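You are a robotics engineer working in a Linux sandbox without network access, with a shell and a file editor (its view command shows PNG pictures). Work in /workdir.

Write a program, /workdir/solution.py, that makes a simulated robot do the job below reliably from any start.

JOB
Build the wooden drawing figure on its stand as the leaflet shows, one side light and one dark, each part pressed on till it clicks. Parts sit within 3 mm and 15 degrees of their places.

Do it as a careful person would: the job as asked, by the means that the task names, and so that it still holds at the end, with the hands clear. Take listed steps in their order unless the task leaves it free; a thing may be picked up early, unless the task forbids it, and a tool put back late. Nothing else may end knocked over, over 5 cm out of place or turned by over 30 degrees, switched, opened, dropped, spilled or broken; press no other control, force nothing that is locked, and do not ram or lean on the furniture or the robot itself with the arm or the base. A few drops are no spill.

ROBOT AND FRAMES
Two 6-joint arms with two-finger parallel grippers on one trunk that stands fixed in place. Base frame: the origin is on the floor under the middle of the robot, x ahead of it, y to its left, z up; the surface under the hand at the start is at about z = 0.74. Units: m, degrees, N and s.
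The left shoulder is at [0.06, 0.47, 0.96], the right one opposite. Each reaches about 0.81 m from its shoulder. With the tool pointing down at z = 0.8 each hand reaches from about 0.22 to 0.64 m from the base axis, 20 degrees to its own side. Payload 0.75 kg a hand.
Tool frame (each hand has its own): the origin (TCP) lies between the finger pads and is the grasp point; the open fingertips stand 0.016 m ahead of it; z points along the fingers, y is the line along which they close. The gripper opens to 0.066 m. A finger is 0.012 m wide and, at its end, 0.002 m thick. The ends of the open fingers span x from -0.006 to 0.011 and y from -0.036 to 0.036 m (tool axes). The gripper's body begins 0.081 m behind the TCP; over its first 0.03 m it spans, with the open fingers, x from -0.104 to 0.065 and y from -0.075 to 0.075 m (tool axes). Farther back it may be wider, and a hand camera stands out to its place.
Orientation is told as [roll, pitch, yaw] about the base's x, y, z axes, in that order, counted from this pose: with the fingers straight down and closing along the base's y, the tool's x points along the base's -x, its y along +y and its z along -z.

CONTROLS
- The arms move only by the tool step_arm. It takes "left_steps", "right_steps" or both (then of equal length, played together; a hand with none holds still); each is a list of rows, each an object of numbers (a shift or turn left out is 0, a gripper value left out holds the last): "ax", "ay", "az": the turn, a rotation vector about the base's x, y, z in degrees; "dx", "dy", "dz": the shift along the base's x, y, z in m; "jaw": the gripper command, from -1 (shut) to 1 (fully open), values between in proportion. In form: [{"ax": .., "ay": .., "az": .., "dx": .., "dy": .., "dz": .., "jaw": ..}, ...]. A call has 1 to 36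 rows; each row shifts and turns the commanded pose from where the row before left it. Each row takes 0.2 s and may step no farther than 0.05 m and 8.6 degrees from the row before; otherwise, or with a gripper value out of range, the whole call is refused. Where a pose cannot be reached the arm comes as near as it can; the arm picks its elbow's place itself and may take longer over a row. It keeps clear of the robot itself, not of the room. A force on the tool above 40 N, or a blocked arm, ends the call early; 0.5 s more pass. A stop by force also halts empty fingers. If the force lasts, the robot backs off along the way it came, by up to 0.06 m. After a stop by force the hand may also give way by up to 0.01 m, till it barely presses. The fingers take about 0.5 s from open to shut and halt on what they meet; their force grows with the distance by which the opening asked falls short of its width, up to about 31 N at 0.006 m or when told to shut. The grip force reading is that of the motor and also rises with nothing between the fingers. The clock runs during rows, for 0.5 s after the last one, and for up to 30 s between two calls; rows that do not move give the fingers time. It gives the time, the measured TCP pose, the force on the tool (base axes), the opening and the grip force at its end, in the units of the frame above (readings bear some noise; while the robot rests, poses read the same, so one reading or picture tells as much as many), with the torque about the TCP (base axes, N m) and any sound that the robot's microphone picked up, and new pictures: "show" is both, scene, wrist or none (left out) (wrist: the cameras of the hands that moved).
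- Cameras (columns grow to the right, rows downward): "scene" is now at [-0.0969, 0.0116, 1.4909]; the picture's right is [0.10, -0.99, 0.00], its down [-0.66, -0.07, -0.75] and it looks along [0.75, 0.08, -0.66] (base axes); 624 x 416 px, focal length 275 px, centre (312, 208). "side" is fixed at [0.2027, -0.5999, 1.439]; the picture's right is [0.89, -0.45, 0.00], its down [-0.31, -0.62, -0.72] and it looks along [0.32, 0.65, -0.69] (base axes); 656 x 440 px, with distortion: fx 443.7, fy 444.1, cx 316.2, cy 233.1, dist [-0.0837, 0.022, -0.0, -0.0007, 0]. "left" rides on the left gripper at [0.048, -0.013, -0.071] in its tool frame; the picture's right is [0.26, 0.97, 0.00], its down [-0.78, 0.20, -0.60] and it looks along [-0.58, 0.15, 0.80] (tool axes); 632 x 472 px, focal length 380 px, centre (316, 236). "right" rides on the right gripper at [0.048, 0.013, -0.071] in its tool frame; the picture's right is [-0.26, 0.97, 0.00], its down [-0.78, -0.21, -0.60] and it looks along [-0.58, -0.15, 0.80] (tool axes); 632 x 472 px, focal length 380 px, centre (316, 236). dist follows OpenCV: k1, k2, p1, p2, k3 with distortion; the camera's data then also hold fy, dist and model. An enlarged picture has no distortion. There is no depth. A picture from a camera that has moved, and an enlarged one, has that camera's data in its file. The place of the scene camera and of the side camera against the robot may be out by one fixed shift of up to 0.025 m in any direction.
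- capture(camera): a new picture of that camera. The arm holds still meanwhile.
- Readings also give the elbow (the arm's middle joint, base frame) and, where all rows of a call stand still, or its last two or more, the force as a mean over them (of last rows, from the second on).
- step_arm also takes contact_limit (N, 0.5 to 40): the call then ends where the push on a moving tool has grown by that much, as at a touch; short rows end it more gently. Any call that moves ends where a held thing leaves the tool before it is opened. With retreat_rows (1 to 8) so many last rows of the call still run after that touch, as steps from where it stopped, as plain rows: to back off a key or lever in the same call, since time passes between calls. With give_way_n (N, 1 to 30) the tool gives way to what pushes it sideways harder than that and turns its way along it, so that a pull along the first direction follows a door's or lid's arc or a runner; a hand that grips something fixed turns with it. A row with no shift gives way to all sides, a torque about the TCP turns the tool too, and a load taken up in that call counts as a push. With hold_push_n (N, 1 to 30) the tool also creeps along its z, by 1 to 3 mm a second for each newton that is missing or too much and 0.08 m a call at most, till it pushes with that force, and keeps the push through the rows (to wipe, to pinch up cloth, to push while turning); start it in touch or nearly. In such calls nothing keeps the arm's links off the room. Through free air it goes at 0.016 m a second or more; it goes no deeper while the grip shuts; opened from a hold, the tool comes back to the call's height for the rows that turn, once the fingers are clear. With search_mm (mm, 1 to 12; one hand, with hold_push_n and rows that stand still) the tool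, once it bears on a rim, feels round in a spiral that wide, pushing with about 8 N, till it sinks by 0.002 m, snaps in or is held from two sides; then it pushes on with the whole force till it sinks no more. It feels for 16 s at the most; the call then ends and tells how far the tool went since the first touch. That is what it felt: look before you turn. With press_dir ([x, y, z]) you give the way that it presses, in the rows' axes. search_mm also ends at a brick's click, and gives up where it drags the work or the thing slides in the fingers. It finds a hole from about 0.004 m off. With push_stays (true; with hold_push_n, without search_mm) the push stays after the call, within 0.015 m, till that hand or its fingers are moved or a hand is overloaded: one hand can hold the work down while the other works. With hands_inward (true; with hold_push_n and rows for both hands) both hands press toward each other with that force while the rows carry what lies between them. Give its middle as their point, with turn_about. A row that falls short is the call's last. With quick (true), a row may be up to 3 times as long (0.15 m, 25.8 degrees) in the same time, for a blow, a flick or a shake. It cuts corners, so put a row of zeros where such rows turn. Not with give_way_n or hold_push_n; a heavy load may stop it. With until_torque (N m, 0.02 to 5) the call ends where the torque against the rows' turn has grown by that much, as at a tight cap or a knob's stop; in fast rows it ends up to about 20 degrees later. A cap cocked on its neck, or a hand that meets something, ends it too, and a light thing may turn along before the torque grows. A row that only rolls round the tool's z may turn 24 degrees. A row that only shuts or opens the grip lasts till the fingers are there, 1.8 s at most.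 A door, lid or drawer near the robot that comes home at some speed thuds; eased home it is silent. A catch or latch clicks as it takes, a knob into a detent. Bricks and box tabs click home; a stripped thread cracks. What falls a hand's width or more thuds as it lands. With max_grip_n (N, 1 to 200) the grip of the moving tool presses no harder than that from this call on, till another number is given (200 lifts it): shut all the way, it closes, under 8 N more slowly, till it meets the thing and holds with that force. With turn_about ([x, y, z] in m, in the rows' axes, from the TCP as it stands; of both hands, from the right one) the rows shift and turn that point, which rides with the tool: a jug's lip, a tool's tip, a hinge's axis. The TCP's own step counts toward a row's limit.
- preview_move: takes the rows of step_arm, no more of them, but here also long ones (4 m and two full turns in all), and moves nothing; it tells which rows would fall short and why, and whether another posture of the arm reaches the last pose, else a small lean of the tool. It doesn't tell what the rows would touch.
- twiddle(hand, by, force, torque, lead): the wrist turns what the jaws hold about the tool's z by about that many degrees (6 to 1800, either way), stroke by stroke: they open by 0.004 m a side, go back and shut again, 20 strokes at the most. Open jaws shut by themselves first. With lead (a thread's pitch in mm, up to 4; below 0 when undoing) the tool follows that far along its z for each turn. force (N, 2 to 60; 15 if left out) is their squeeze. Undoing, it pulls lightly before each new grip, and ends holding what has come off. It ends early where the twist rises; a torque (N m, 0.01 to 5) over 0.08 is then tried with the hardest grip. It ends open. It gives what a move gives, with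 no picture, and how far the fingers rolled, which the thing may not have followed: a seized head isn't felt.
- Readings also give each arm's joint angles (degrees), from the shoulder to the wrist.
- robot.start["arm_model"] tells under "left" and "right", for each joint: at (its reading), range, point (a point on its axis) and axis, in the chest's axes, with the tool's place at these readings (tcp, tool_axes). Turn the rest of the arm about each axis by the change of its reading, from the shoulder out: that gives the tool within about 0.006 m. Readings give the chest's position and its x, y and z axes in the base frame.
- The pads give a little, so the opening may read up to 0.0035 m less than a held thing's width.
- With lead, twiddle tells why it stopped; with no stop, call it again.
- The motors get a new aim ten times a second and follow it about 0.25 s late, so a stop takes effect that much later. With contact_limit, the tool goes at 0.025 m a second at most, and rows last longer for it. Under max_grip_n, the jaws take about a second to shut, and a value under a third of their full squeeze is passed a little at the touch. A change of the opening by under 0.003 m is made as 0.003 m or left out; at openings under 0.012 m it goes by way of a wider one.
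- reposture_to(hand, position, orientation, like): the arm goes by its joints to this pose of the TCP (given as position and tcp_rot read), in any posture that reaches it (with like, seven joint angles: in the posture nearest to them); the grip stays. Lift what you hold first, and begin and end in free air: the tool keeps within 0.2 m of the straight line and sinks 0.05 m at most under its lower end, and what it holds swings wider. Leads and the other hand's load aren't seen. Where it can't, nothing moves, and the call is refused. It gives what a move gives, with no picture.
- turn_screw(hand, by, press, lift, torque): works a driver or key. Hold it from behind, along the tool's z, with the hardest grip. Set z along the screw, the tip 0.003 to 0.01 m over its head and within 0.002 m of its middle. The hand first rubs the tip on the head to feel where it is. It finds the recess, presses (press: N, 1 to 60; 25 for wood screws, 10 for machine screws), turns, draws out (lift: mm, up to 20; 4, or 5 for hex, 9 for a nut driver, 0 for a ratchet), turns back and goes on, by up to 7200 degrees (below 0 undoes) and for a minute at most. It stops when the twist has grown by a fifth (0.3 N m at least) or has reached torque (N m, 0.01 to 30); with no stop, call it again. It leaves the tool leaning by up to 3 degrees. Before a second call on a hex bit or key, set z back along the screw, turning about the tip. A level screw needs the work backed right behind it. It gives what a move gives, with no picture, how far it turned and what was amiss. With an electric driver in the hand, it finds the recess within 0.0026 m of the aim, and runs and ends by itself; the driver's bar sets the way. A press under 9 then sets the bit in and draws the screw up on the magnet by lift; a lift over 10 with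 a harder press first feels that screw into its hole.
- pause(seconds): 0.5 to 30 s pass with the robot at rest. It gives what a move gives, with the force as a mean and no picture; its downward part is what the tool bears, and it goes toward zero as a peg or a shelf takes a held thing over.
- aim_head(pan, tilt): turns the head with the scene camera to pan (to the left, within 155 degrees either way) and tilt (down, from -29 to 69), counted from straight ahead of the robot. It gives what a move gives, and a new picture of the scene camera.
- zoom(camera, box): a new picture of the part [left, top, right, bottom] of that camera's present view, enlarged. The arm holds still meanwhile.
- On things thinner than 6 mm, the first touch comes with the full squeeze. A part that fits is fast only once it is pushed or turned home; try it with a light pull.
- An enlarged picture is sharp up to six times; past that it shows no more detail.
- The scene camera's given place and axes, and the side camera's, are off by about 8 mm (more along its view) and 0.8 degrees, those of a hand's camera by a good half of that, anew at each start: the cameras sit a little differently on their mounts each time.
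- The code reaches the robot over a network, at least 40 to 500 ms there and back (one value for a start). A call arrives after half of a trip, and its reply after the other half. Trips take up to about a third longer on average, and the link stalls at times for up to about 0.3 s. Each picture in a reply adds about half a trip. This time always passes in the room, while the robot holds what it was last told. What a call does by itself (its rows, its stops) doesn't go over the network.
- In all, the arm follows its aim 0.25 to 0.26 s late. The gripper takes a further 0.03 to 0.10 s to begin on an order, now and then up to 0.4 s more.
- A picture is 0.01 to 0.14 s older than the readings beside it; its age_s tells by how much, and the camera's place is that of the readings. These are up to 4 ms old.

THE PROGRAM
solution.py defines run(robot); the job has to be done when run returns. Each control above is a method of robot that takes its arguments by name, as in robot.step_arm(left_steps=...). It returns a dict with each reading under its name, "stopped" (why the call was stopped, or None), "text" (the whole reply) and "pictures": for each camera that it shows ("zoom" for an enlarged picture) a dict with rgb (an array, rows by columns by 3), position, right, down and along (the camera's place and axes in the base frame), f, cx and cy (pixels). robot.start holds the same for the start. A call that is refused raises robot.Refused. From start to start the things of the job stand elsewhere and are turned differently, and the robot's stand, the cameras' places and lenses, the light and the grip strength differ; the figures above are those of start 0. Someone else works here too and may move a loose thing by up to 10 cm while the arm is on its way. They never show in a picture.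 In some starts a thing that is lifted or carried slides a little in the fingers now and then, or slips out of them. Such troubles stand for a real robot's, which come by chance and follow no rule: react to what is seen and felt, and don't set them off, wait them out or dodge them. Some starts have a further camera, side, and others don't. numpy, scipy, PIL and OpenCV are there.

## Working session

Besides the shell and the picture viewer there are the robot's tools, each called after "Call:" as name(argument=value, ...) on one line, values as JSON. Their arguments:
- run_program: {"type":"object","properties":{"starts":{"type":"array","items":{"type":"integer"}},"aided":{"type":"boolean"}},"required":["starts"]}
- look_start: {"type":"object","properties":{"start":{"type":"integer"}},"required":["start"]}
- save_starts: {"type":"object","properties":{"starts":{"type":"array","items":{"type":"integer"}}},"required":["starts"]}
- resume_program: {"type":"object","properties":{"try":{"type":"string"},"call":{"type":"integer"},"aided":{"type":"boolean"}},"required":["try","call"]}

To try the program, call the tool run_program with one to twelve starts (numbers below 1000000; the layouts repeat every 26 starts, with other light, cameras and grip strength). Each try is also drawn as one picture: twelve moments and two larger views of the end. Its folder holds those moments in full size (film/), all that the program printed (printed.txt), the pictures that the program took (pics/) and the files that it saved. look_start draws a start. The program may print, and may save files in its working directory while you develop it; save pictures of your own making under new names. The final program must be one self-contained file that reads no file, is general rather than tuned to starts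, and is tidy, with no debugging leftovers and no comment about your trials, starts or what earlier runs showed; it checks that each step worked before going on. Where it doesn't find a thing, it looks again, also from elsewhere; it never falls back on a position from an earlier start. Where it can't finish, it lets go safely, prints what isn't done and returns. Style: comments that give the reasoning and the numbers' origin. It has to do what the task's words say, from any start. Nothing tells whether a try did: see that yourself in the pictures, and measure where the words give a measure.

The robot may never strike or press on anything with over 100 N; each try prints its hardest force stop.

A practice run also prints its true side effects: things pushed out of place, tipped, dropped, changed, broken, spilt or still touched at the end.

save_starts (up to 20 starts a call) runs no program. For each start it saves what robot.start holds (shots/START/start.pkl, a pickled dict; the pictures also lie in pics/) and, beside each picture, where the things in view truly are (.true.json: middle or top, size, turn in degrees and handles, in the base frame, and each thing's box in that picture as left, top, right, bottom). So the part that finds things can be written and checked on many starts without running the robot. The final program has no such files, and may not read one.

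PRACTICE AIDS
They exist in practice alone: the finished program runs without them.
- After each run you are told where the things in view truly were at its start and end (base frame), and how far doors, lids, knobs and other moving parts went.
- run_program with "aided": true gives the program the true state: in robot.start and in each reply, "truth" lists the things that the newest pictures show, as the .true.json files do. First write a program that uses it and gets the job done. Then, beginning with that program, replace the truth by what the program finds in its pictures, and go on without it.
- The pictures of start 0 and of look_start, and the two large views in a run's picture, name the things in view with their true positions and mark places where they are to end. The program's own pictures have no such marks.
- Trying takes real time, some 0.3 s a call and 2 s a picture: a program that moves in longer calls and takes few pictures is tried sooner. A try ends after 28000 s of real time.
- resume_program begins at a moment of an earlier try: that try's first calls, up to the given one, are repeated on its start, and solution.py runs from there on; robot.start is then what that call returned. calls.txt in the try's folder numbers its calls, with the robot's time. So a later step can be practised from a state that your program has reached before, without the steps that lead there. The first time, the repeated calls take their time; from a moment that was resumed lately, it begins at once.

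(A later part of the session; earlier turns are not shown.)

```bash
cd /workdir && cat src/c_vision.py src/d_arm.py
```

```text
# ---------------------------------------------------------------------------
# Pictures and outline fitting
# ---------------------------------------------------------------------------

def ramp(value, low, high):
    return np.clip((value - low) / (high - low), 0, 1)


def woodness(rgb):
    """How much colours look like either wood.

    Both woods have red over blue by 0.45 to 0.7 (log); board, table, paper and gripper stay under
    0.3. Yellow things are told by their green, which is far over their blue.
    """
    r, g, b = np.moveaxis(np.log(rgb + 8), -1, 0)
    return ramp(r - b, 0.22, 0.42) * ramp(r - g, 0.02, 0.12) * ramp(g - b, 0.68, 0.55)


class View:
    """A picture with its camera. T is the camera's pose (x right, y down, z along)."""

    def __init__(self, picture):
        rot = np.column_stack([picture[k] for k in ("right", "down", "along")])
        self.T = pose(Rotation.from_matrix(rot).as_matrix(), picture["position"])
        self.f = picture["f"]
        # The given centre counts from the picture's corner, array indices from the first pixel's middle.
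        self.centre = np.array([picture["cx"], picture["cy"]]) - 0.5
        self.rgb = cv2.GaussianBlur(picture["rgb"].astype(np.float32), (0, 0), 0.8)
        self.size = np.array(self.rgb.shape[1::-1])
        self.wood = woodness(self.rgb).astype(np.float32)

    def project(self, points):
        """Pixels and depths of points."""
        local = apply(inv(self.T), points)
        depth = np.maximum(local[..., 2], 0.005)
        return local[..., :2] / depth[..., None] * self.f + self.centre, depth

    def ray(self, pixels):
        pixels = np.asarray(pixels, float)
        local = np.concatenate([(pixels - self.centre) / self.f, np.ones(pixels.shape[:-1] + (1,))], -1)
        return local @ self.T[:3, :3].T

    def on_plane(self, pixels, z):
        ray = self.ray(pixels)
        return self.T[:3, 3] + ray * ((z - self.T[2, 3]) / ray[..., 2:])

    def holds(self, pixels, border=0):
        return ((pixels > border) & (pixels < self.size - 1 - border)).all(-1)


def sample(image, pixels):
    pixels = pixels.astype(np.float32)
    return cv2.remap(image, pixels[..., 0], pixels[..., 1], cv2.INTER_LINEAR, borderMode=cv2.BORDER_REPLICATE)


class Hull:
    """The outline of one piece of a thing in a view."""

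    def __init__(self, view, thing, piece):
        self.thing, self.piece = thing, piece
        points = apply(thing.T, piece.points)
        pixels, depth = view.project(points)
        self.low, self.high = pixels.min(0), pixels.max(0)
        self.shows = depth.max() > 0.02 and (self.high > 0).all() and (self.low < view.size).all()
        self.ahead = depth.min() > 0.01
        self.index = cv2.convexHull(pixels.astype(np.float32), returnPoints=False)[:, 0]
        self.points, self.corners, self.depth = points[self.index], pixels[self.index], depth[self.index]
        self.edges = np.roll(self.corners, -1, 0) - self.corners
        self.normals = unit(self.edges[:, ::-1] * [1, -1])
        self.offsets = (self.normals * self.corners).sum(1)
        self.eye = apply(inv(thing.T), view.T[:3, 3])

    def outside(self, pixels):
        """How far pixels lie outside (below 0: inside)."""
        return (pixels @ self.normals.T - self.offsets).max(1)

    def hides(self, points):
        """Whether points that show within the outline lie behind every face that looks at the camera."""
        planes = self.piece.planes
        planes = planes[planes[:, :3] @ self.eye + planes[:, 3] > 0]
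        return (apply(inv(self.thing.T), points) @ planes[:, :3].T + planes[:, 3] < -0.05 * MM).all(1)

    def walk(self, spacing):
        """Points spaced evenly along the outline, with their edges' numbers and shares along these."""
        lengths = np.linalg.norm(np.roll(self.points, -1, 0) - self.points, axis=1)
        ends = np.cumsum(lengths)
        way = np.arange(spacing / 2, ends[-1], max(spacing, ends[-1] / 200))
        edge = np.searchsorted(ends, way)
        share = 1 - (ends[edge] - way) / lengths[edge]
        return self.points[edge] + share[:, None] * (np.roll(self.points, -1, 0) - self.points)[edge], edge, share


class Outline:
    """Points on the visible outlines of things in a view, one every 1.5 mm. Screens only hide."""

    def __init__(self, view, things, screens=()):
        self.view = view
        hulls = [Hull(view, thing, piece) for thing in [*things, *screens] for piece in thing.pieces]
        hulls = [hull for hull in hulls if hull.shows]
        found = [(np.zeros((0, 3)), np.zeros((0, 2)), np.zeros(0, int))]
        for k, hull in enumerate(hulls):
            if hull.thing in things and hull.ahead:
                places, edge, _ = hull.walk(1.5 * MM)
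                found.append((places, hull.normals[edge], np.full(len(edge), k)))
        places, normals, source = map(np.concatenate, zip(*found))
        stuff = np.array([hull.piece.stuff for hull in hulls] + [""])[source]
        owner = np.array([things.index(hull.thing) if hull.thing in things else -1 for hull in hulls] + [-1])[source]
        pixels, depth = view.project(places)
        keep = view.holds(pixels, 4)
        for k, hull in enumerate(hulls):
            # Edges within 0.7 mm of what may hide them can't be told from its own.
            margin = max(1.5, 0.7 * MM * view.f / hull.depth.mean()) * (2 if hull.thing in screens else 1)
            near = np.flatnonzero(keep & (source != k) & (pixels > hull.low - margin).all(1)
                                  & (pixels < hull.high + margin).all(1))
            if not len(near):
                continue
            out = hull.outside(pixels[near])
            own = owner[near] == (things.index(hull.thing) if hull.thing in things else -1)
            seam = own & (stuff[near] == hull.piece.stuff) & (hull.outside(pixels[near] + normals[near]) < 1)
            inside = places[near].copy()
            rim = out > -1
            if rim.any():
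                inward = unit(hull.corners.mean(0) - pixels[near[rim]]) * (out[rim, None] + 1.5) * 1.5
                inside[rim] = view.T[:3, 3] + view.ray(pixels[near[rim]] + inward) * depth[near[rim], None]
            keep[near[seam | ((out < np.where(own, 0, margin)) & hull.hides(inside))]] = False
        self.places, self.pixels, self.normals = places[keep], pixels[keep], normals[keep]
        self.stuff, self.owner, self.scale = stuff[keep], owner[keep], view.f / depth[keep]

    def edges(self, way):
        """How strong, and how like the expected one, an edge is at these distances (pixels) along each normal."""
        step = way[1] - way[0]
        inset, span = max(2, int(round(2 / step))), max(1, int(round(1 / step)))
        way = way[0] + np.arange(-inset, len(way) + inset) * step
        line = self.pixels[:, None] + way[None, :, None] * self.normals[:, None]
        side = self.normals[:, None, ::-1] * [1, -1] * max(1.2, step / 2)
        rgb = sum(sample(self.view.rgb, line + k * side) for k in (-1, 0, 1)) / 3
        wood = sample(self.view.wood, line)
        at = np.arange(inset, len(way) - inset)
        inner, outer = np.log(rgb[:, at - inset] + 8), np.log(rgb[:, at + inset] + 8)
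        strength = np.linalg.norm(rgb[:, at + span] - rgb[:, at - span], axis=2)
        strength /= (rgb[:, at - inset] + rgb[:, at + inset]).mean(2) / 2 + 30
        more = np.moveaxis(inner - outer, 2, 0)
        wood_in, wood_out = wood[:, at - inset], wood[:, at + inset]
        # Wood has to lie inside its edge, with something less red outside or, if it is dark, paler.
        wooden = wood_in * np.maximum(0.25, np.maximum(1 - wood_out, ramp(more[0] - more[2], 0.08, 0.25)))
        like = {"light": wooden * ramp(inner[..., 0], 3.9, 4.4),
                "dark": np.maximum(wooden * ramp(more[0], 1.0, 0.6), wood_in * ramp(-more[0], 0.2, 0.5)),
                "cream": ramp(more[2], 0.05, 0.25),
                "metal": 0.5 * (1 - 0.8 * wood_in),
                "black": ramp(-more[1], 0.15, 0.6) * ramp(inner[..., 1], 4.6, 4.2),
                "board": ramp(more[2] - more[1], 0.03, 0.1) * (1 - wood_out)}
        likeness = sum((self.stuff == stuff)[:, None] * value for stuff, value in like.items())
        return strength, cv2.blur(likeness.astype(np.float32), (3, 1))

    def find(self, reach):
        """The nearest fitting edge within reach (m) of each point: how far out it lies (m), and how sure that is."""
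        reach = np.maximum(reach * self.scale, 2.5)
        step = max(0.5, np.median(reach) / 14)
        way = np.arange(-1, 2 * int(np.median(reach) * 1.3 / step) + 2) * step
        way -= way.mean()
        strength, likeness = self.edges(way)
        rank = np.sqrt(strength) * likeness * np.exp(-0.5 * (way / reach[:, None]) ** 2)
        rows = np.arange(len(reach))
        best = rank[:, 1:-1].argmax(1) + 1
        sure = ramp(rank[rows, best], 0.04, 0.35)
        for _ in range(2):
            uphill = np.stack([strength[rows, best + k] for k in (-1, 0, 1)]).argmax(0) - 1
            best = np.clip(best + uphill, 1, len(way) - 2)
        before, peak, after = (strength[rows, best + k] for k in (-1, 0, 1))
        fine = np.clip(0.5 * (after - before) / np.maximum(2 * peak - before - after, 1e-6), -1, 1)
        return (way[best] + fine * step) / self.scale, sure * ramp(peak, 0.03, 0.12)

    def slopes(self):
        """How far the points move along their normals for each metre that they are shifted."""
        local = apply(inv(self.view.T), self.places)
        along = -(self.normals * local[:, :2]).sum(1) / local[:, 2]
        return np.column_stack([self.normals, along]) @ self.view.T[:3, :3].T


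class Slack:
    """One way in which poses may be wrong: the members move together about a hinge, by these sigmas."""

    def __init__(self, members, hinge, shifts, turns):
        self.members, self.hinge = members, hinge
        self.sigma = np.r_[np.broadcast_to(shifts, 3) * MM, np.broadcast_to(turns, 3) * DEG]
        self.used = np.zeros(6)

    def move(self, step):
        change = self.hinge @ shift(*step[:3]) @ turn(step[3:]) @ inv(self.hinge)
        for member in self.members:
            member.T = change @ member.T
        self.hinge = shift(*(self.hinge[:3, :3] @ step[:3])) @ self.hinge
        self.used += step


def fit(views, things, slacks, reaches, screens=()):
    """Takes up the slacks so that the things' outlines lie on the pictures' edges.

    Each round looks for edges within the next of the reaches (mm). Leaves in each thing the share
    of its outline that found its edge (score), and gives the covariance of the slacks.
    """
    prior = np.diag(np.concatenate([slack.sigma for slack in slacks]) ** -2)
    known = prior
    for reach in np.multiply(reaches, MM):
        rows = []
        for view in views:
            line = Outline(view, things, screens)
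            if not len(line.places):
                continue
            g = line.slopes()
            columns = []
            for slack in slacks:
                sign = np.array([thing in slack.members for thing in things])[line.owner] * 1.0 - (view in slack.members)
                lever = np.cross(line.places - slack.hinge[:3, 3], g)
                columns += [sign[:, None] * (part @ slack.hinge[:3, :3]) for part in (g, lever)]
            rows.append((np.hstack(columns), *line.find(reach), line.scale, line.owner))
        if not rows:
            break
        J, miss, sure, scale, owner = map(np.concatenate, zip(*rows))
        # Edges are good to 0.4 pixels and shapes to 0.15 mm, but their errors hold over three points or so.
        noise = np.hypot(0.4 / scale, 0.15 * MM)
        spread = np.maximum(reach / 3, 1.5 * noise)
        used = np.concatenate([slack.used for slack in slacks])
        step = np.zeros(len(used))
        for _ in range(4):
            weight = sure / (1 + ((miss - J @ step) / spread) ** 2) ** 2 / (3 * np.maximum(noise, reach / 6) ** 2)
            known = J.T @ (J * weight[:, None]) + prior
            step = np.linalg.solve(known, J.T @ (weight * miss) - prior @ used)
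        for slack, share in zip(slacks, step.reshape(-1, 6)):
            slack.move(share)
        agree = np.minimum(2 * sure, 1) * np.exp(-0.5 * ((miss - J @ step) / (2 * noise)) ** 2)
        for k, thing in enumerate(things):
            mine = owner == k
            thing.score, thing.seen = agree[mine].sum() / (mine.sum() + 3), mine.sum()
    return np.linalg.inv(known)


def search(view, things, screens, reach):
    """The shift across the view, up to reach (m), that lays the things' outlines best on wooden edges."""
    line = Outline(view, things, screens)
    wooden = np.flatnonzero((line.stuff == "light") | (line.stuff == "dark"))
    if len(wooden) < 15:
        return np.zeros(3)
    wooden = wooden[::len(wooden) // 400 + 1]
    # Work at about a pixel a millimetre.
    shrink = min(1.0, 1000 / np.median(line.scale[wooden]))
    scale = shrink * np.median(line.scale[wooden])
    rgb, wood = (cv2.resize(image, None, fx=shrink, fy=shrink, interpolation=cv2.INTER_AREA) for image in (view.rgb, view.wood))
    level = rgb.mean(2) + 30
    across, down = (cv2.Sobel(rgb, -1, k, 1 - k) / 4 for k in (1, 0))
    r = int(reach * scale) + 1
    total = np.zeros((2 * r + 1, 2 * r + 1), np.float32)
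    bins = np.round(np.arctan2(*line.normals[wooden].T[::-1]) / (np.pi / 6)).astype(int) % 12
    for k in set(bins):
        c, s = np.cos(k * np.pi / 6), np.sin(k * np.pi / 6)
        inner, outer = (cut(wood, (round(side * 2 * c), round(side * 2 * s)), wood.shape[::-1]) for side in (-1, 1))
        edge = np.minimum(np.linalg.norm(c * across + s * down, axis=2) / level, 0.25) * inner * (1 - 0.65 * outer)
        edge = np.pad(cv2.GaussianBlur(edge, (0, 0), 1.3), r + 1)
        for u, v in np.round((line.pixels[wooden[bins == k]] + 0.5) * shrink + 0.5).astype(int):
            total += edge[v:v + 2 * r + 1, u:u + 2 * r + 1]
    way = np.arange(-r, r + 1) / r
    v, u = np.unravel_index((total * np.exp(-0.3 * (way[:, None] ** 2 + way ** 2))).argmax(), total.shape)
    return view.T[:3, :2] @ (u - r, v - r) / scale


def cut(image, corner, size):
    """A window (column, row; width, height) of a map, with zeros beyond its border."""
    return cv2.warpAffine(image, np.float32([[1, 0, -corner[0]], [0, 1, -corner[1]]]), (int(size[0]), int(size[1])),
                          flags=cv2.INTER_NEAREST)


# ---------------------------------------------------------------------------
# The arms
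# ---------------------------------------------------------------------------

# Link lengths, from robot.start["arm_model"]: elbow offset, upper arm, forearm, wrist to TCP.
ELBOW, UPPER, FORE, HAND = 0.0595, 0.3, 0.3, 0.1998
# Joint ranges less a margin. The wrist always bends the same way and the elbow never straightens,
# so that no path crosses a singular posture.
RANGES = np.radians([[-168, 168], [-95, 68.5], [27, 173], [-168, 168], [19, 120], [-168, 168]])
# The joints' stiffness (N m a radian), from how far they yield to a known load.
STIFFNESS = np.array([230, 185, 230, 60, 75, 40])
STROKE = 0.066


def axis_turns(axis, angles):
    """Rotation matrices about the y (1) or z (2) axis."""
    i, j = (axis + 1) % 3, (axis + 2) % 3
    out = np.zeros(np.shape(angles) + (3, 3))
    out[..., axis, axis] = 1
    out[..., i, i] = out[..., j, j] = np.cos(angles)
    out[..., j, i] = np.sin(angles)
    out[..., i, j] = -np.sin(angles)
    return out


class Arm:
    """One arm. Its commanded pose is tracked as joint angles (aim), beside the read ones (q)."""

    def __init__(self, robot, name):
        self.robot, self.name = robot, name
        self.side = 1 if name == "left" else -1
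        self.shoulder = np.add(robot.start["chest position"], robot.start["arm_model"][name]["point"][1])
        # How many more joints have been heard to snap home than to pop loose during this arm's moves.
        self.snaps = 0
        self.note(robot.start)
        self.aim, self.bias = self.q, np.zeros(3)
        # The camera's pose on the tool as it is given, and as it is measured.
        self.lens = View(robot.start["pictures"][name])
        self.mount = self.camera = inv(self.T) @ self.lens.T
        # What the pictures add to the read pose: a shift (base axes) and a turn (tool axes).
        self.off, self.askew = np.zeros(3), np.eye(4)
        # The thing held, its pose in the tool's frame, its weight, and the tool's pose where it was taken.
        self.load, self.grip, self.weight, self.source = None, None, 0.0, None

    def note(self, reply):
        """Takes over this arm's readings."""
        key = self.name + "_"
        rot = Rotation.from_euler("xyz", reply[key + "tcp_rot"], degrees=True).as_matrix() * [-1, 1, -1]
        self.note_pose(pose(rot, reply[key + "position"]))
        self.opening = reply[key + "finger_gap"]
        self.force = np.array(reply.get(key + "mean force", reply[key + "force"]))
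        heard = str(reply.get("heard"))
        self.snaps += heard.count("snap") - heard.count("pop")
        return reply

    def note_pose(self, T):
        self.T, self.q = T, self.joints(T, anyhow=True)

    def where(self):
        """Where the tool is believed to be."""
        return shift(*self.off) @ self.T @ self.askew

    def reading(self, T):
        """What the tool's pose reads when it is at T."""
        return shift(*-self.off) @ T @ inv(self.askew)

    def seen_at(self, T):
        self.off = T[:3, 3] - self.T[:3, 3]
        self.askew = turn(rotvec(inv(self.T) @ T))

    def links(self, q):
        """The elbows, wrists and tool poses at these joint angles."""
        q = np.moveaxis(np.asarray(q), -1, 0)
        rot = axis_turns(2, -self.side * q[0]) @ axis_turns(1, q[1])
        elbow = self.shoulder + rot @ [ELBOW, 0, UPPER]
        rot = rot @ axis_turns(1, q[2])
        wrist = elbow + rot[..., 2] * FORE
        rot = rot @ axis_turns(2, -self.side * q[3]) @ axis_turns(1, q[4]) @ axis_turns(2, -self.side * q[5])
        T = np.zeros(q.shape[1:] + (4, 4))
        T[..., :3, :3], T[..., :3, 3], T[..., 3, 3] = rot, wrist + rot[..., 2] * HAND, 1
        return elbow, wrist, T

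    def tool(self, q):
        return self.links(q)[2]

    def cloud(self):
        """Points on hand, load and forearm."""
        pieces = [*HAND_BODY, *fingers(round(self.opening, 2))]
        corners = [piece.points for piece in pieces] + ([apply(self.grip, self.load.points[::20])] if self.load else [])
        local = np.vstack([(points[:, None] * share + points * (1 - share)).reshape(-1, 3) for points in corners for share in (0.25, 0.5)])
        elbow, wrist, _ = self.links(self.q)
        around = np.vstack([np.eye(3), -np.eye(3)]) * 0.04
        local = local[np.unique(np.round(local / 0.012), axis=0, return_index=True)[1]]
        return np.vstack([apply(self.where(), local), (np.linspace(elbow, wrist, 12)[:, None] + around).reshape(-1, 3)])

    def joints(self, T, anyhow=False):
        """The joint angles for tool poses; NaN where they are out of range."""
        x, y, z = np.moveaxis(T[..., :3, 3] - HAND * T[..., :3, 2] - self.shoulder, -1, 0)
        upper, kink = np.hypot(ELBOW, UPPER), np.arctan2(ELBOW, UPPER)
        bend = np.arccos(np.clip((x * x + y * y + z * z - upper ** 2 - FORE ** 2) / (2 * upper * FORE), -1, 1))
        heading = np.arctan2(y, x)
        lift = np.arctan2(np.hypot(x, y), z) - np.arctan2(FORE * np.sin(bend), upper + FORE * np.cos(bend)) - kink
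        rest = axis_turns(1, -lift - bend - kink) @ axis_turns(2, -heading) @ T[..., :3, :3]
        q = np.stack([-self.side * heading, lift, bend + kink,
                      -self.side * np.arctan2(rest[..., 1, 2], rest[..., 0, 2]),
                      np.arccos(np.clip(rest[..., 2, 2], -1, 1)),
                      -self.side * np.arctan2(rest[..., 2, 1], -rest[..., 2, 0])], -1)
        inside = ((q >= RANGES[:, 0]) & (q <= RANGES[:, 1])).all(-1, keepdims=True)
        return q if anyhow else np.where(inside, q, np.nan)

    def jacobian(self, q):
        """The tool's shift and turn for each radian of each joint."""
        T = self.tool(q)
        near = self.tool(q + np.eye(6) * 1e-5)
        return np.array([np.r_[N[:3, 3] - T[:3, 3], rotvec(N @ inv(T))] for N in near]).T / 1e-5

    def lag(self, q, way):
        """How far the command has to lead each joint that comes to rest at q, going this way (-1, 0, 1).

        Gravity sags shoulder and elbow, and friction grows with the same load (both measured by
        stepping the joints to and fro).
        """
        elbow, wrist, T = self.links(q)
        out = unit((wrist - self.shoulder) * [1, 1, 0])
        reach = (0.7 * wrist + 0.3 * T[:3, 3] - self.shoulder) @ out
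        fore = (0.7 * wrist + 0.3 * T[:3, 3] - elbow) @ out
        levers = self.jacobian(q)[2]
        sag = np.array([0, -2.35 * reach, -1.9 * fore, 2.8 * levers[3], 2.3 * levers[4], 0])
        play = np.array([0.3, 0.1 + 1.35 * reach, 0.2 + 1.1 * fore, 0.16, 0.14, 0.28])
        return (sag + way * play) * DEG + levers * self.weight / STIFFNESS

    def thrust(self, q, at):
        """How much further the command has to lead to push down with a newton, without twist, at a point (tool frame)."""
        J = self.jacobian(q)
        return -(J[:3].T + np.cross(J[3:].T, self.tool(q)[:3, :3] @ at))[:, 2] / STIFFNESS

    def rows(self, path, pace):
        """Rows that take the command along straight lines in joint space."""
        out = []
        for q0, q1 in zip([self.aim] + path, path):
            probe = self.tool(np.linspace(q0, q1, 9))
            far, turned = 8 * np.max([gap(A, B) for A, B in zip(probe, probe[1:])], axis=0)
            count = int(max(far / 0.04, max(turned, np.abs(q1 - q0).max()) / (7 * DEG)) / pace) + 1
            poses = self.tool(np.linspace(q0, q1, count + 1))
            for A, B in zip(poses, poses[1:]):
                step = np.r_[B[:3, 3] - A[:3, 3], rotvec(B @ inv(A)) / DEG]
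                out.append(dict(zip(("dx", "dy", "dz", "ax", "ay", "az"), step.tolist())))
        return out

    def step(self, rows, **options):
        return self.note(self.robot.step_arm(**{self.name + "_steps": rows}, **options))

    def drive(self, path, pace=1.0, **options):
        """Takes the command through these joint angles. Gives the last reply."""
        rows = self.rows(list(path), pace)
        before = self.q, self.aim
        self.aim = path[-1]
        while True:
            reply = self.step(rows[:36], **options)
            rows = rows[36:]
            # A row that falls short ends the call, too, and leaves the command where the arm got to.
            if "out of reach" in reply["text"]:
                reply["stopped"] = "out of reach"
            if reply["stopped"]:
                self.aim = self.q + self.lag(self.q, 0)
            if reply["stopped"] or not rows:
                laglog(self, before, path, reply)
                return reply

    def anchor(self, q):
        """Sets the command to q outright. Needed after calls that move it by themselves; in free air only."""
        T = self.tool(q)
        rot = Rotation.from_matrix(T[:3, :3] * [-1, 1, -1]).as_euler("xyz", degrees=True)
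        self.note(self.robot.reposture_to(hand=self.name, position=T[:3, 3].tolist(), orientation=rot.tolist(),
                                          like=np.insert(q / DEG, 2, 0).tolist()))
        self.aim = q

    def glide(self, poses, pace=0.4, **options):
        """Goes through read poses that lie close together.

        A joint that turns back first has to take up its friction. That is done on the spot, or else
        the joints would set off one after the other and swing the tool some millimetres aside.
        """
        path, q = [], self.q
        for T in poses:
            goal = self.joints(T, anyhow=True)
            way = (np.sign(goal - q) * (np.abs(goal - q) > 0.04 * DEG)).astype(int)
            lead = self.lag(goal, way)
            path += [q + lead, np.where(way, goal, q) + lead]
            q = goal
        reply = self.drive(path, pace, **options)
        self.last = way, goal
        return reply

    def reach(self, T, pace=0.4, **options):
        """Takes the tool to T, where it is believed to be, making up for the misses of the last such moves.

        Each call scatters by about 0.4 mm, so only half of a miss is taken for a steady one.
        """
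        T = self.reading(T)
        reply = self.glide([shift(*self.bias) @ T], pace, **options)
        self.miss = self.T[:3, 3] - T[:3, 3]
        self.bias = np.clip(self.bias - 0.5 * self.miss, -1.5 * MM, 1.5 * MM)
        return reply

    def jaws(self, opening, **options):
        return self.step([{"jaw": float(np.clip(2 * opening / STROKE - 1, -1, 1))}], **options)
```

```bash
cd /workdir && cat src/e_survey.py
```

```text
# ---------------------------------------------------------------------------
# Finding things on the table
# ---------------------------------------------------------------------------

# The part of the table that is searched (x and y ranges): all that the arms can reach.
AREA = np.array([[0.20, 0.80], [-0.56, 0.56]])
# How far a part's axis tilts from the upright when it lies; this follows from its taper.
LYING = {"shin": 87, "thigh": 86, "upper arm": 93, "forearm": 92, "hand": 98, "hips": 100, "chest": 86, "head": 78}
ROUND = ("shin", "thigh", "upper arm", "forearm", "head")


def rests(name):
    """The ways in which a part can rest, as poses with its middle over the origin. Upright is the last."""
    kind = kind_of(name)
    ways = [rx(LYING[kind] * DEG)] if kind in LYING else [ry(np.pi / 2), ry(-np.pi / 2)] if kind == "foot" else []
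    if kind == "chest":
        ways.append(ways[0] @ rz(np.pi))
    thing = Thing(name, None)
    ways = [way @ shift(*-thing.middle) for way in ways + [np.eye(4)]]
    return [shift(0, 0, -apply(way, thing.points)[:, 2].min()) @ way for way in ways]


RESTS = {name: rests(name) for name in SHAPES}


@functools.cache
def symmetries(name):
    """The turns that leave a part looking the same."""
    kind = kind_of(name)
    step = 10 if kind in ROUND else 180 if kind in ("hips", "hand") else 360
    return np.array([rz(a * DEG) for a in range(0, 360, step)])


def lean(thing):
    """The turn (a rotation vector) that would lay a thing as it rests on a flat floor."""
    ups = (np.array(RESTS[thing.name])[:, None] @ symmetries(thing.name))[..., 2, :3].reshape(-1, 3)
    return swing(thing.T[:3, :3] @ ups[(ups @ thing.T[2, :3]).argmax()], UP)


class Board(Thing):
    """The board that the kit lies on. Its frame is at the middle of its top."""

    def __init__(self, T):
        across, along, thick = np.divide(BOARD, (2, 2, 1))
        super().__init__("board", T, [box((-across, across), (-along, along), (-thick, 0), "board")])

    def inside(self, points):
        """How far points lie within its edges."""
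        return (np.multiply(BOARD[:2], MM / 2) - np.abs(apply(inv(self.T), points)[..., :2])).min(-1)

    def floor(self, points):
        """The height of what lies under points. The step is spread over 8 mm, as places are no surer."""
        return TABLE + (FLOOR - TABLE) * ramp(self.inside(points), -1 * MM, 7 * MM)

    def bear(self, thing, eye):
        """Slides a thing along the line of sight till it rests on table or board.

        A picture hardly tells its distance, nor a lean of a few degrees.
        """
        if np.linalg.norm(lean(thing)) < 6 * DEG:
            thing.T = turn(lean(thing), thing.centre) @ thing.T
        way = unit(thing.centre - eye)
        for _ in range(3):
            points = apply(thing.T, thing.points)
            high = (points[:, 2] - self.floor(points)).min()
            thing.T = shift(*(way / -way[2] if way[2] < -0.4 else -UP) * high * 0.9) @ thing.T


def lying_slack(thing, shifts=4.0, turns=10.0):
    """A loose thing may be off in the table's plane; it may also lean on a pin or the board's edge."""
    return Slack([thing], shift(*thing.centre), (shifts, shifts, 0.4), (turns / 2, turns / 2, turns))


def neutral(rgb):
    """The colour that grey would have among these pixels, at the brightness of table and board.

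    Against green, the table's red and blue are -0.12 and -0.15 (log), the board's -0.02 and 0.07.
    """
    tints = np.log((rgb + 8) / (rgb[:, 1:2] + 8))
    cast = tints - np.where(tints[:, 2:] > -0.04, (-0.02, 0, 0.07), (-0.12, 0, -0.15))
    plain = np.abs(cast).max(1) < 0.11
    if plain.sum() < 500:
        return np.median(rgb[:, 1])
    return np.median(rgb[plain, 1]) * np.exp(np.median(cast[plain], 0))


class TopView:
    """Pictures from one standpoint, laid onto the table's plane at 1 mm a pixel (rows: x, columns: y)."""

    def __init__(self, views, screens=()):
        self.views, self.screens, self.eye = views, screens, views[0].T[:3, 3]
        xs, ys = (np.arange(low, high, MM) for low, high in AREA)
        self.grid = np.stack([*np.meshgrid(xs, ys, indexing="ij"), np.full((len(xs), len(ys)), FLOOR)], -1)
        self.rgb = np.zeros(self.grid.shape, np.float32)
        self.wood = np.zeros(self.grid.shape[:2], np.float32)
        self.seen = np.zeros(self.grid.shape[:2], bool)
        for view in views:
            pixels, depth = view.project(self.grid)
            shown = view.holds(pixels, 1) & (depth > 0.02)
            if not shown.any():
                continue
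            rgb, wood = sample(view.rgb, pixels)[shown], sample(view.wood, pixels)[shown]
            self.rgb[shown] = rgb / neutral(rgb)
            self.wood[shown] = wood
            self.seen |= shown
        for screen in screens:
            self.seen &= self.cover(screen) == 0
        self.wood *= self.seen
        pale = ramp(self.rgb[..., 0], 0.9, 1.15)
        self.light, self.dark = self.wood * (0.5 + 0.5 * pale), self.wood * (1 - 0.9 * pale)

    def cells(self, points):
        """Where points show in the top view (column, row)."""
        drop = np.maximum(self.eye[2] - points[..., 2:], 0.01)
        flat = self.eye[:2] + (points[..., :2] - self.eye[:2]) * (self.eye[2] - FLOOR) / drop
        return np.clip((flat - AREA[:, 0]) / MM, -5000, 5000)[..., ::-1].astype(np.float32)

    def cover(self, thing, stuffs=("light", "dark", "black")):
        """The mask of what a thing covers."""
        return painted([self.cells(apply(thing.T, piece.points)) for piece in thing.pieces if piece.stuff in stuffs],
                       self.wood.shape)

    def shade(self, name):
        """The map of a part's wood. The other wood counts a little: light parts have shaded rims."""
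        return self.wood if name in ("stand", "chest") else self.dark if "dark" in name else self.light

    def likeness(self, thing):
        """How much more of its wood lies within a thing's outline than in a ring around it."""
        clouds = [self.cells(apply(thing.T, piece.points)) for piece in thing.pieces if piece.stuff != "metal"]
        corner, size = window(np.vstack(clouds), 6)
        weights = stamp(painted([cloud - corner for cloud in clouds], size[::-1]), 9)
        return (cut(self.shade(thing.name), corner, size) * weights).sum()

    def find_board(self):
        r, g, b = np.moveaxis(np.log(self.rgb + 0.05), -1, 0)
        blue = cv2.morphologyEx(((b > g - 0.03) & (b > r + 0.02) & self.seen).astype(np.uint8), cv2.MORPH_OPEN, np.ones((9, 9)))
        blue = cv2.resize(blue.astype(np.float32), None, fx=0.25, fy=0.25, interpolation=cv2.INTER_AREA) - 0.4
        found = []
        for yaw in np.arange(-30, 31, 2) * DEG:
            corners = apply(rz(yaw), np.multiply([(-1, -1, 0), (-1, 1, 0), (1, 1, 0), (1, -1, 0)], BOARD) / 8)[:, 1::-1]
            mask = np.zeros((201, 201), np.float32)
            cv2.fillConvexPoly(mask, np.round(corners + 100).astype(np.int32), 1)
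            _, best, _, (column, row) = cv2.minMaxLoc(cv2.matchTemplate(np.pad(blue, 100), mask, cv2.TM_CCORR))
            found.append((best / mask.sum(), yaw, self.grid[4 * row + 2, 4 * column + 2]))
        best, yaw, middle = max(found, key=lambda entry: entry[0])
        return Board(shift(*middle) @ rz(yaw)) if best > 0.2 else None

    def clutter(self, board, things):
        """Points on what is neither table, board nor part. White beyond the board is the standing leaflet."""
        r, g, b = np.moveaxis(np.log(self.rgb + 0.05), -1, 0)
        other = self.seen & ((g < r + 0.03) | (g > 0.4)) & (board.inside(self.grid) < -0.01)
        local = apply(inv(board.T), self.grid)
        for thing in things:
            other &= cv2.dilate(self.cover(thing), np.ones((13, 13))) == 0
        white = other & (g > 0.3) & (np.abs(r - b) < 0.3) & (local[..., 0] > 0.15) & (np.abs(local[..., 1]) < 0.42)
        points = []
        for mask, grow, heights in ((other, 35, (0.015, 0.035)), (white, 11, np.arange(0, 0.28, 0.015))):
            mask = cv2.morphologyEx(cv2.morphologyEx(mask.astype(np.uint8), cv2.MORPH_CLOSE, np.ones((5, 5))),
                                    cv2.MORPH_OPEN, np.ones((grow, grow)))[::12, ::12]
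            if grow == 11:
                mask = mask & (np.cumsum(mask, 0) == 1)
            # The leaflet leans back by about a quarter of its height.
            points += [self.grid[::12, ::12][mask > 0] + (0.25 * height * (grow == 11), 0, height) for height in heights]
        return np.vstack(points)

    def guesses(self, name, board, blob):
        """The best poses of a part within a blob (left, top, width, height, area), by masks at 2 mm a pixel."""
        middle = self.grid[blob[1] + blob[3] // 2, blob[0] + blob[2] // 2].copy()
        middle[2] = board.floor(middle)
        solid = [piece.points for piece in SHAPES[name] if piece.stuff in ("light", "dark")]
        found = []
        for way in RESTS[name]:
            alike = way[2, 2] > 0.9 and kind_of(name) in ROUND + ("stand",)
            yaws = np.arange(0, 360, 360 if alike else 12) * DEG
            clouds = [self.cells(apply(way, points) @ axis_turns(2, -yaws) + middle) / 2 for points in solid]
            corner, size = window(np.concatenate(clouds, 1).reshape(-1, 2), 3)
            room = np.maximum(blob[2:4] // 2 - size // 3, 8) + size
            start = (blob[:2] + blob[2:4] // 2) // 2 - room // 2
            shade = cv2.resize(cut(self.shade(name), 2 * start, 2 * room), tuple(room), interpolation=cv2.INTER_AREA)
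            tried = []
            for k, yaw in enumerate(yaws):
                mask = painted([cloud[k] - corner for cloud in clouds], size[::-1])
                if 4 * mask.sum() > 2.2 * blob[4]:
                    continue
                _, best, _, at = cv2.minMaxLoc(cv2.matchTemplate(shade, stamp(mask, 5), cv2.TM_CCORR))
                tried.append((best, yaw, middle + np.r_[(start + at - corner)[::-1] * 2 * MM, 0]))
            # A part looks much alike from several sides: keep the best pose of each quarter turn.
            while tried:
                best, yaw, at = max(tried, key=lambda entry: entry[0])
                found.append((best, name, at, shift(*at) @ rz(yaw) @ way))
                tried = [entry for entry in tried if np.cos(entry[1] - yaw) < 0.3]
        return [entry for entry in found if entry[0] > 0.3]

    def turn_stand(self, stand):
        """Turns the stand so that its prints lie on the palest and the darkest patch."""
        spots = np.array([(x, y, 18) for x in (-LEGS, LEGS) for y in range(-28, 10, 4)]) * MM

        def contrast(T):
            cream, dark = sample(self.rgb, self.cells(apply(T, spots))[None]).reshape(2, -1, 3)
            return cream[:, 2].mean() - dark[:, 0].mean()
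        stand.T = max((stand.T @ rz(yaw * DEG) for yaw in range(0, 360, 5)), key=contrast)

    def judge(self, thing, board, known, reaches):
        """Fits a guess and gives its merit: up to 1 for its edges, up to 1 for its mask, less for leaning."""
        views = [view for view in self.views if view.holds(view.project(thing.centre)[0], -60)]
        near = [other for other in known if np.linalg.norm(other.centre - thing.centre) < 0.12]
        fit(views, [thing], [lying_slack(thing)], reaches, [*near, *self.screens])
        board.bear(thing, self.eye)
        thing.merit = thing.score + self.likeness(thing) - 0.25 * np.linalg.norm(lean(thing))
        return thing.merit

    def find(self, names, board, known=(), near=None):
        """Finds these things among the wooden blobs (near a point, if given), apart from the things known."""
        taken = np.zeros(self.wood.shape, np.uint8)
        for thing in known:
            taken |= self.cover(thing)
        free = ((self.wood > 0.5) & (cv2.dilate(taken, np.ones((3, 3))) == 0)).astype(np.uint8)
        _, labels, blobs, _ = cv2.connectedComponentsWithStats(cv2.morphologyEx(free, cv2.MORPH_OPEN, np.ones((5, 5))))
        guesses = []
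        for label, blob in enumerate(blobs):
            if label == 0 or blob[4] < 110 or blob[2:4].max() > 330:
                continue
            mine = labels == label
            if near is not None and np.linalg.norm(self.grid[mine] - near, axis=1).min() > 0.03:
                continue
            pale = (self.light[mine] > self.dark[mine]).sum()
            for name in names:
                if (blob[4] - pale if "dark" in name else pale) > 80:
                    guesses += self.guesses(name, board, blob)
        # Only guesses that come near the best one for their spot are worth fitting, and few of them finely.
        rough = []
        merits, spots = np.array([g[0] for g in guesses]), np.array([g[2] for g in guesses])
        for best, name, at, T in guesses:
            if best > 0.78 * merits[np.linalg.norm(spots - at, axis=1) < 0.012].max():
                thing = Thing(name, T)
                if name == "stand":
                    self.turn_stand(thing)
                if self.judge(thing, board, known, (3.5, 2)) > 0.6:
                    rough.append(thing)
        merits, spots = np.array([t.merit for t in rough]), np.array([t.centre for t in rough])
        fine = [thing for thing, at in zip(rough, spots)
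                if thing.merit > merits[np.linalg.norm(spots - at, axis=1) < 0.012].max() - 0.35
                and self.judge(thing, board, known, (2, 1.5, 1)) > 1.0]
        chosen = {}
        for thing in sorted(fine, key=lambda thing: -thing.merit):
            mask = self.cover(thing)
            if thing.name not in chosen and (mask & taken).sum() < 0.3 * mask.sum():
                chosen[thing.name] = thing
                taken |= mask
        return chosen


def painted(clouds, shape):
    """The mask of the convex hulls of these clouds of pixels."""
    mask = np.zeros(shape, np.uint8)
    for cloud in clouds:
        cv2.fillConvexPoly(mask, np.round(cv2.convexHull(cloud.astype(np.float32)) * 8).astype(np.int32), 1, shift=3)
    return mask


def window(cloud, margin):
    corner = np.floor(cloud.min(0)).astype(int) - margin
    return corner, np.ceil(cloud.max(0)).astype(int) + margin + 1 - corner


def stamp(mask, width):
    """Weights that give the mean within a mask less the mean in a ring around it."""
    ring = cv2.dilate(mask, np.ones((width, width))) - mask
    return mask * np.float32(1 / max(mask.sum(), 1)) - ring * np.float32(1 / max(ring.sum(), 1))


def level(views, board):
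    """Corrects the scene camera's height and tilt by the board's known size."""
    # The camera may be off by a fixed 25 mm and a further 8 mm and 0.8 degrees.
    slacks = [Slack(views, shift(*views[0].T[:3, 3]), (0.01, 0.01, 16), (0.8, 0.8, 0.001)),
              Slack([board], board.T, (30, 30, 0.01), (0.001, 0.001, 5))]
    fit(views, [board], slacks, (20, 15, 10, 6, 4, 3, 2))
```

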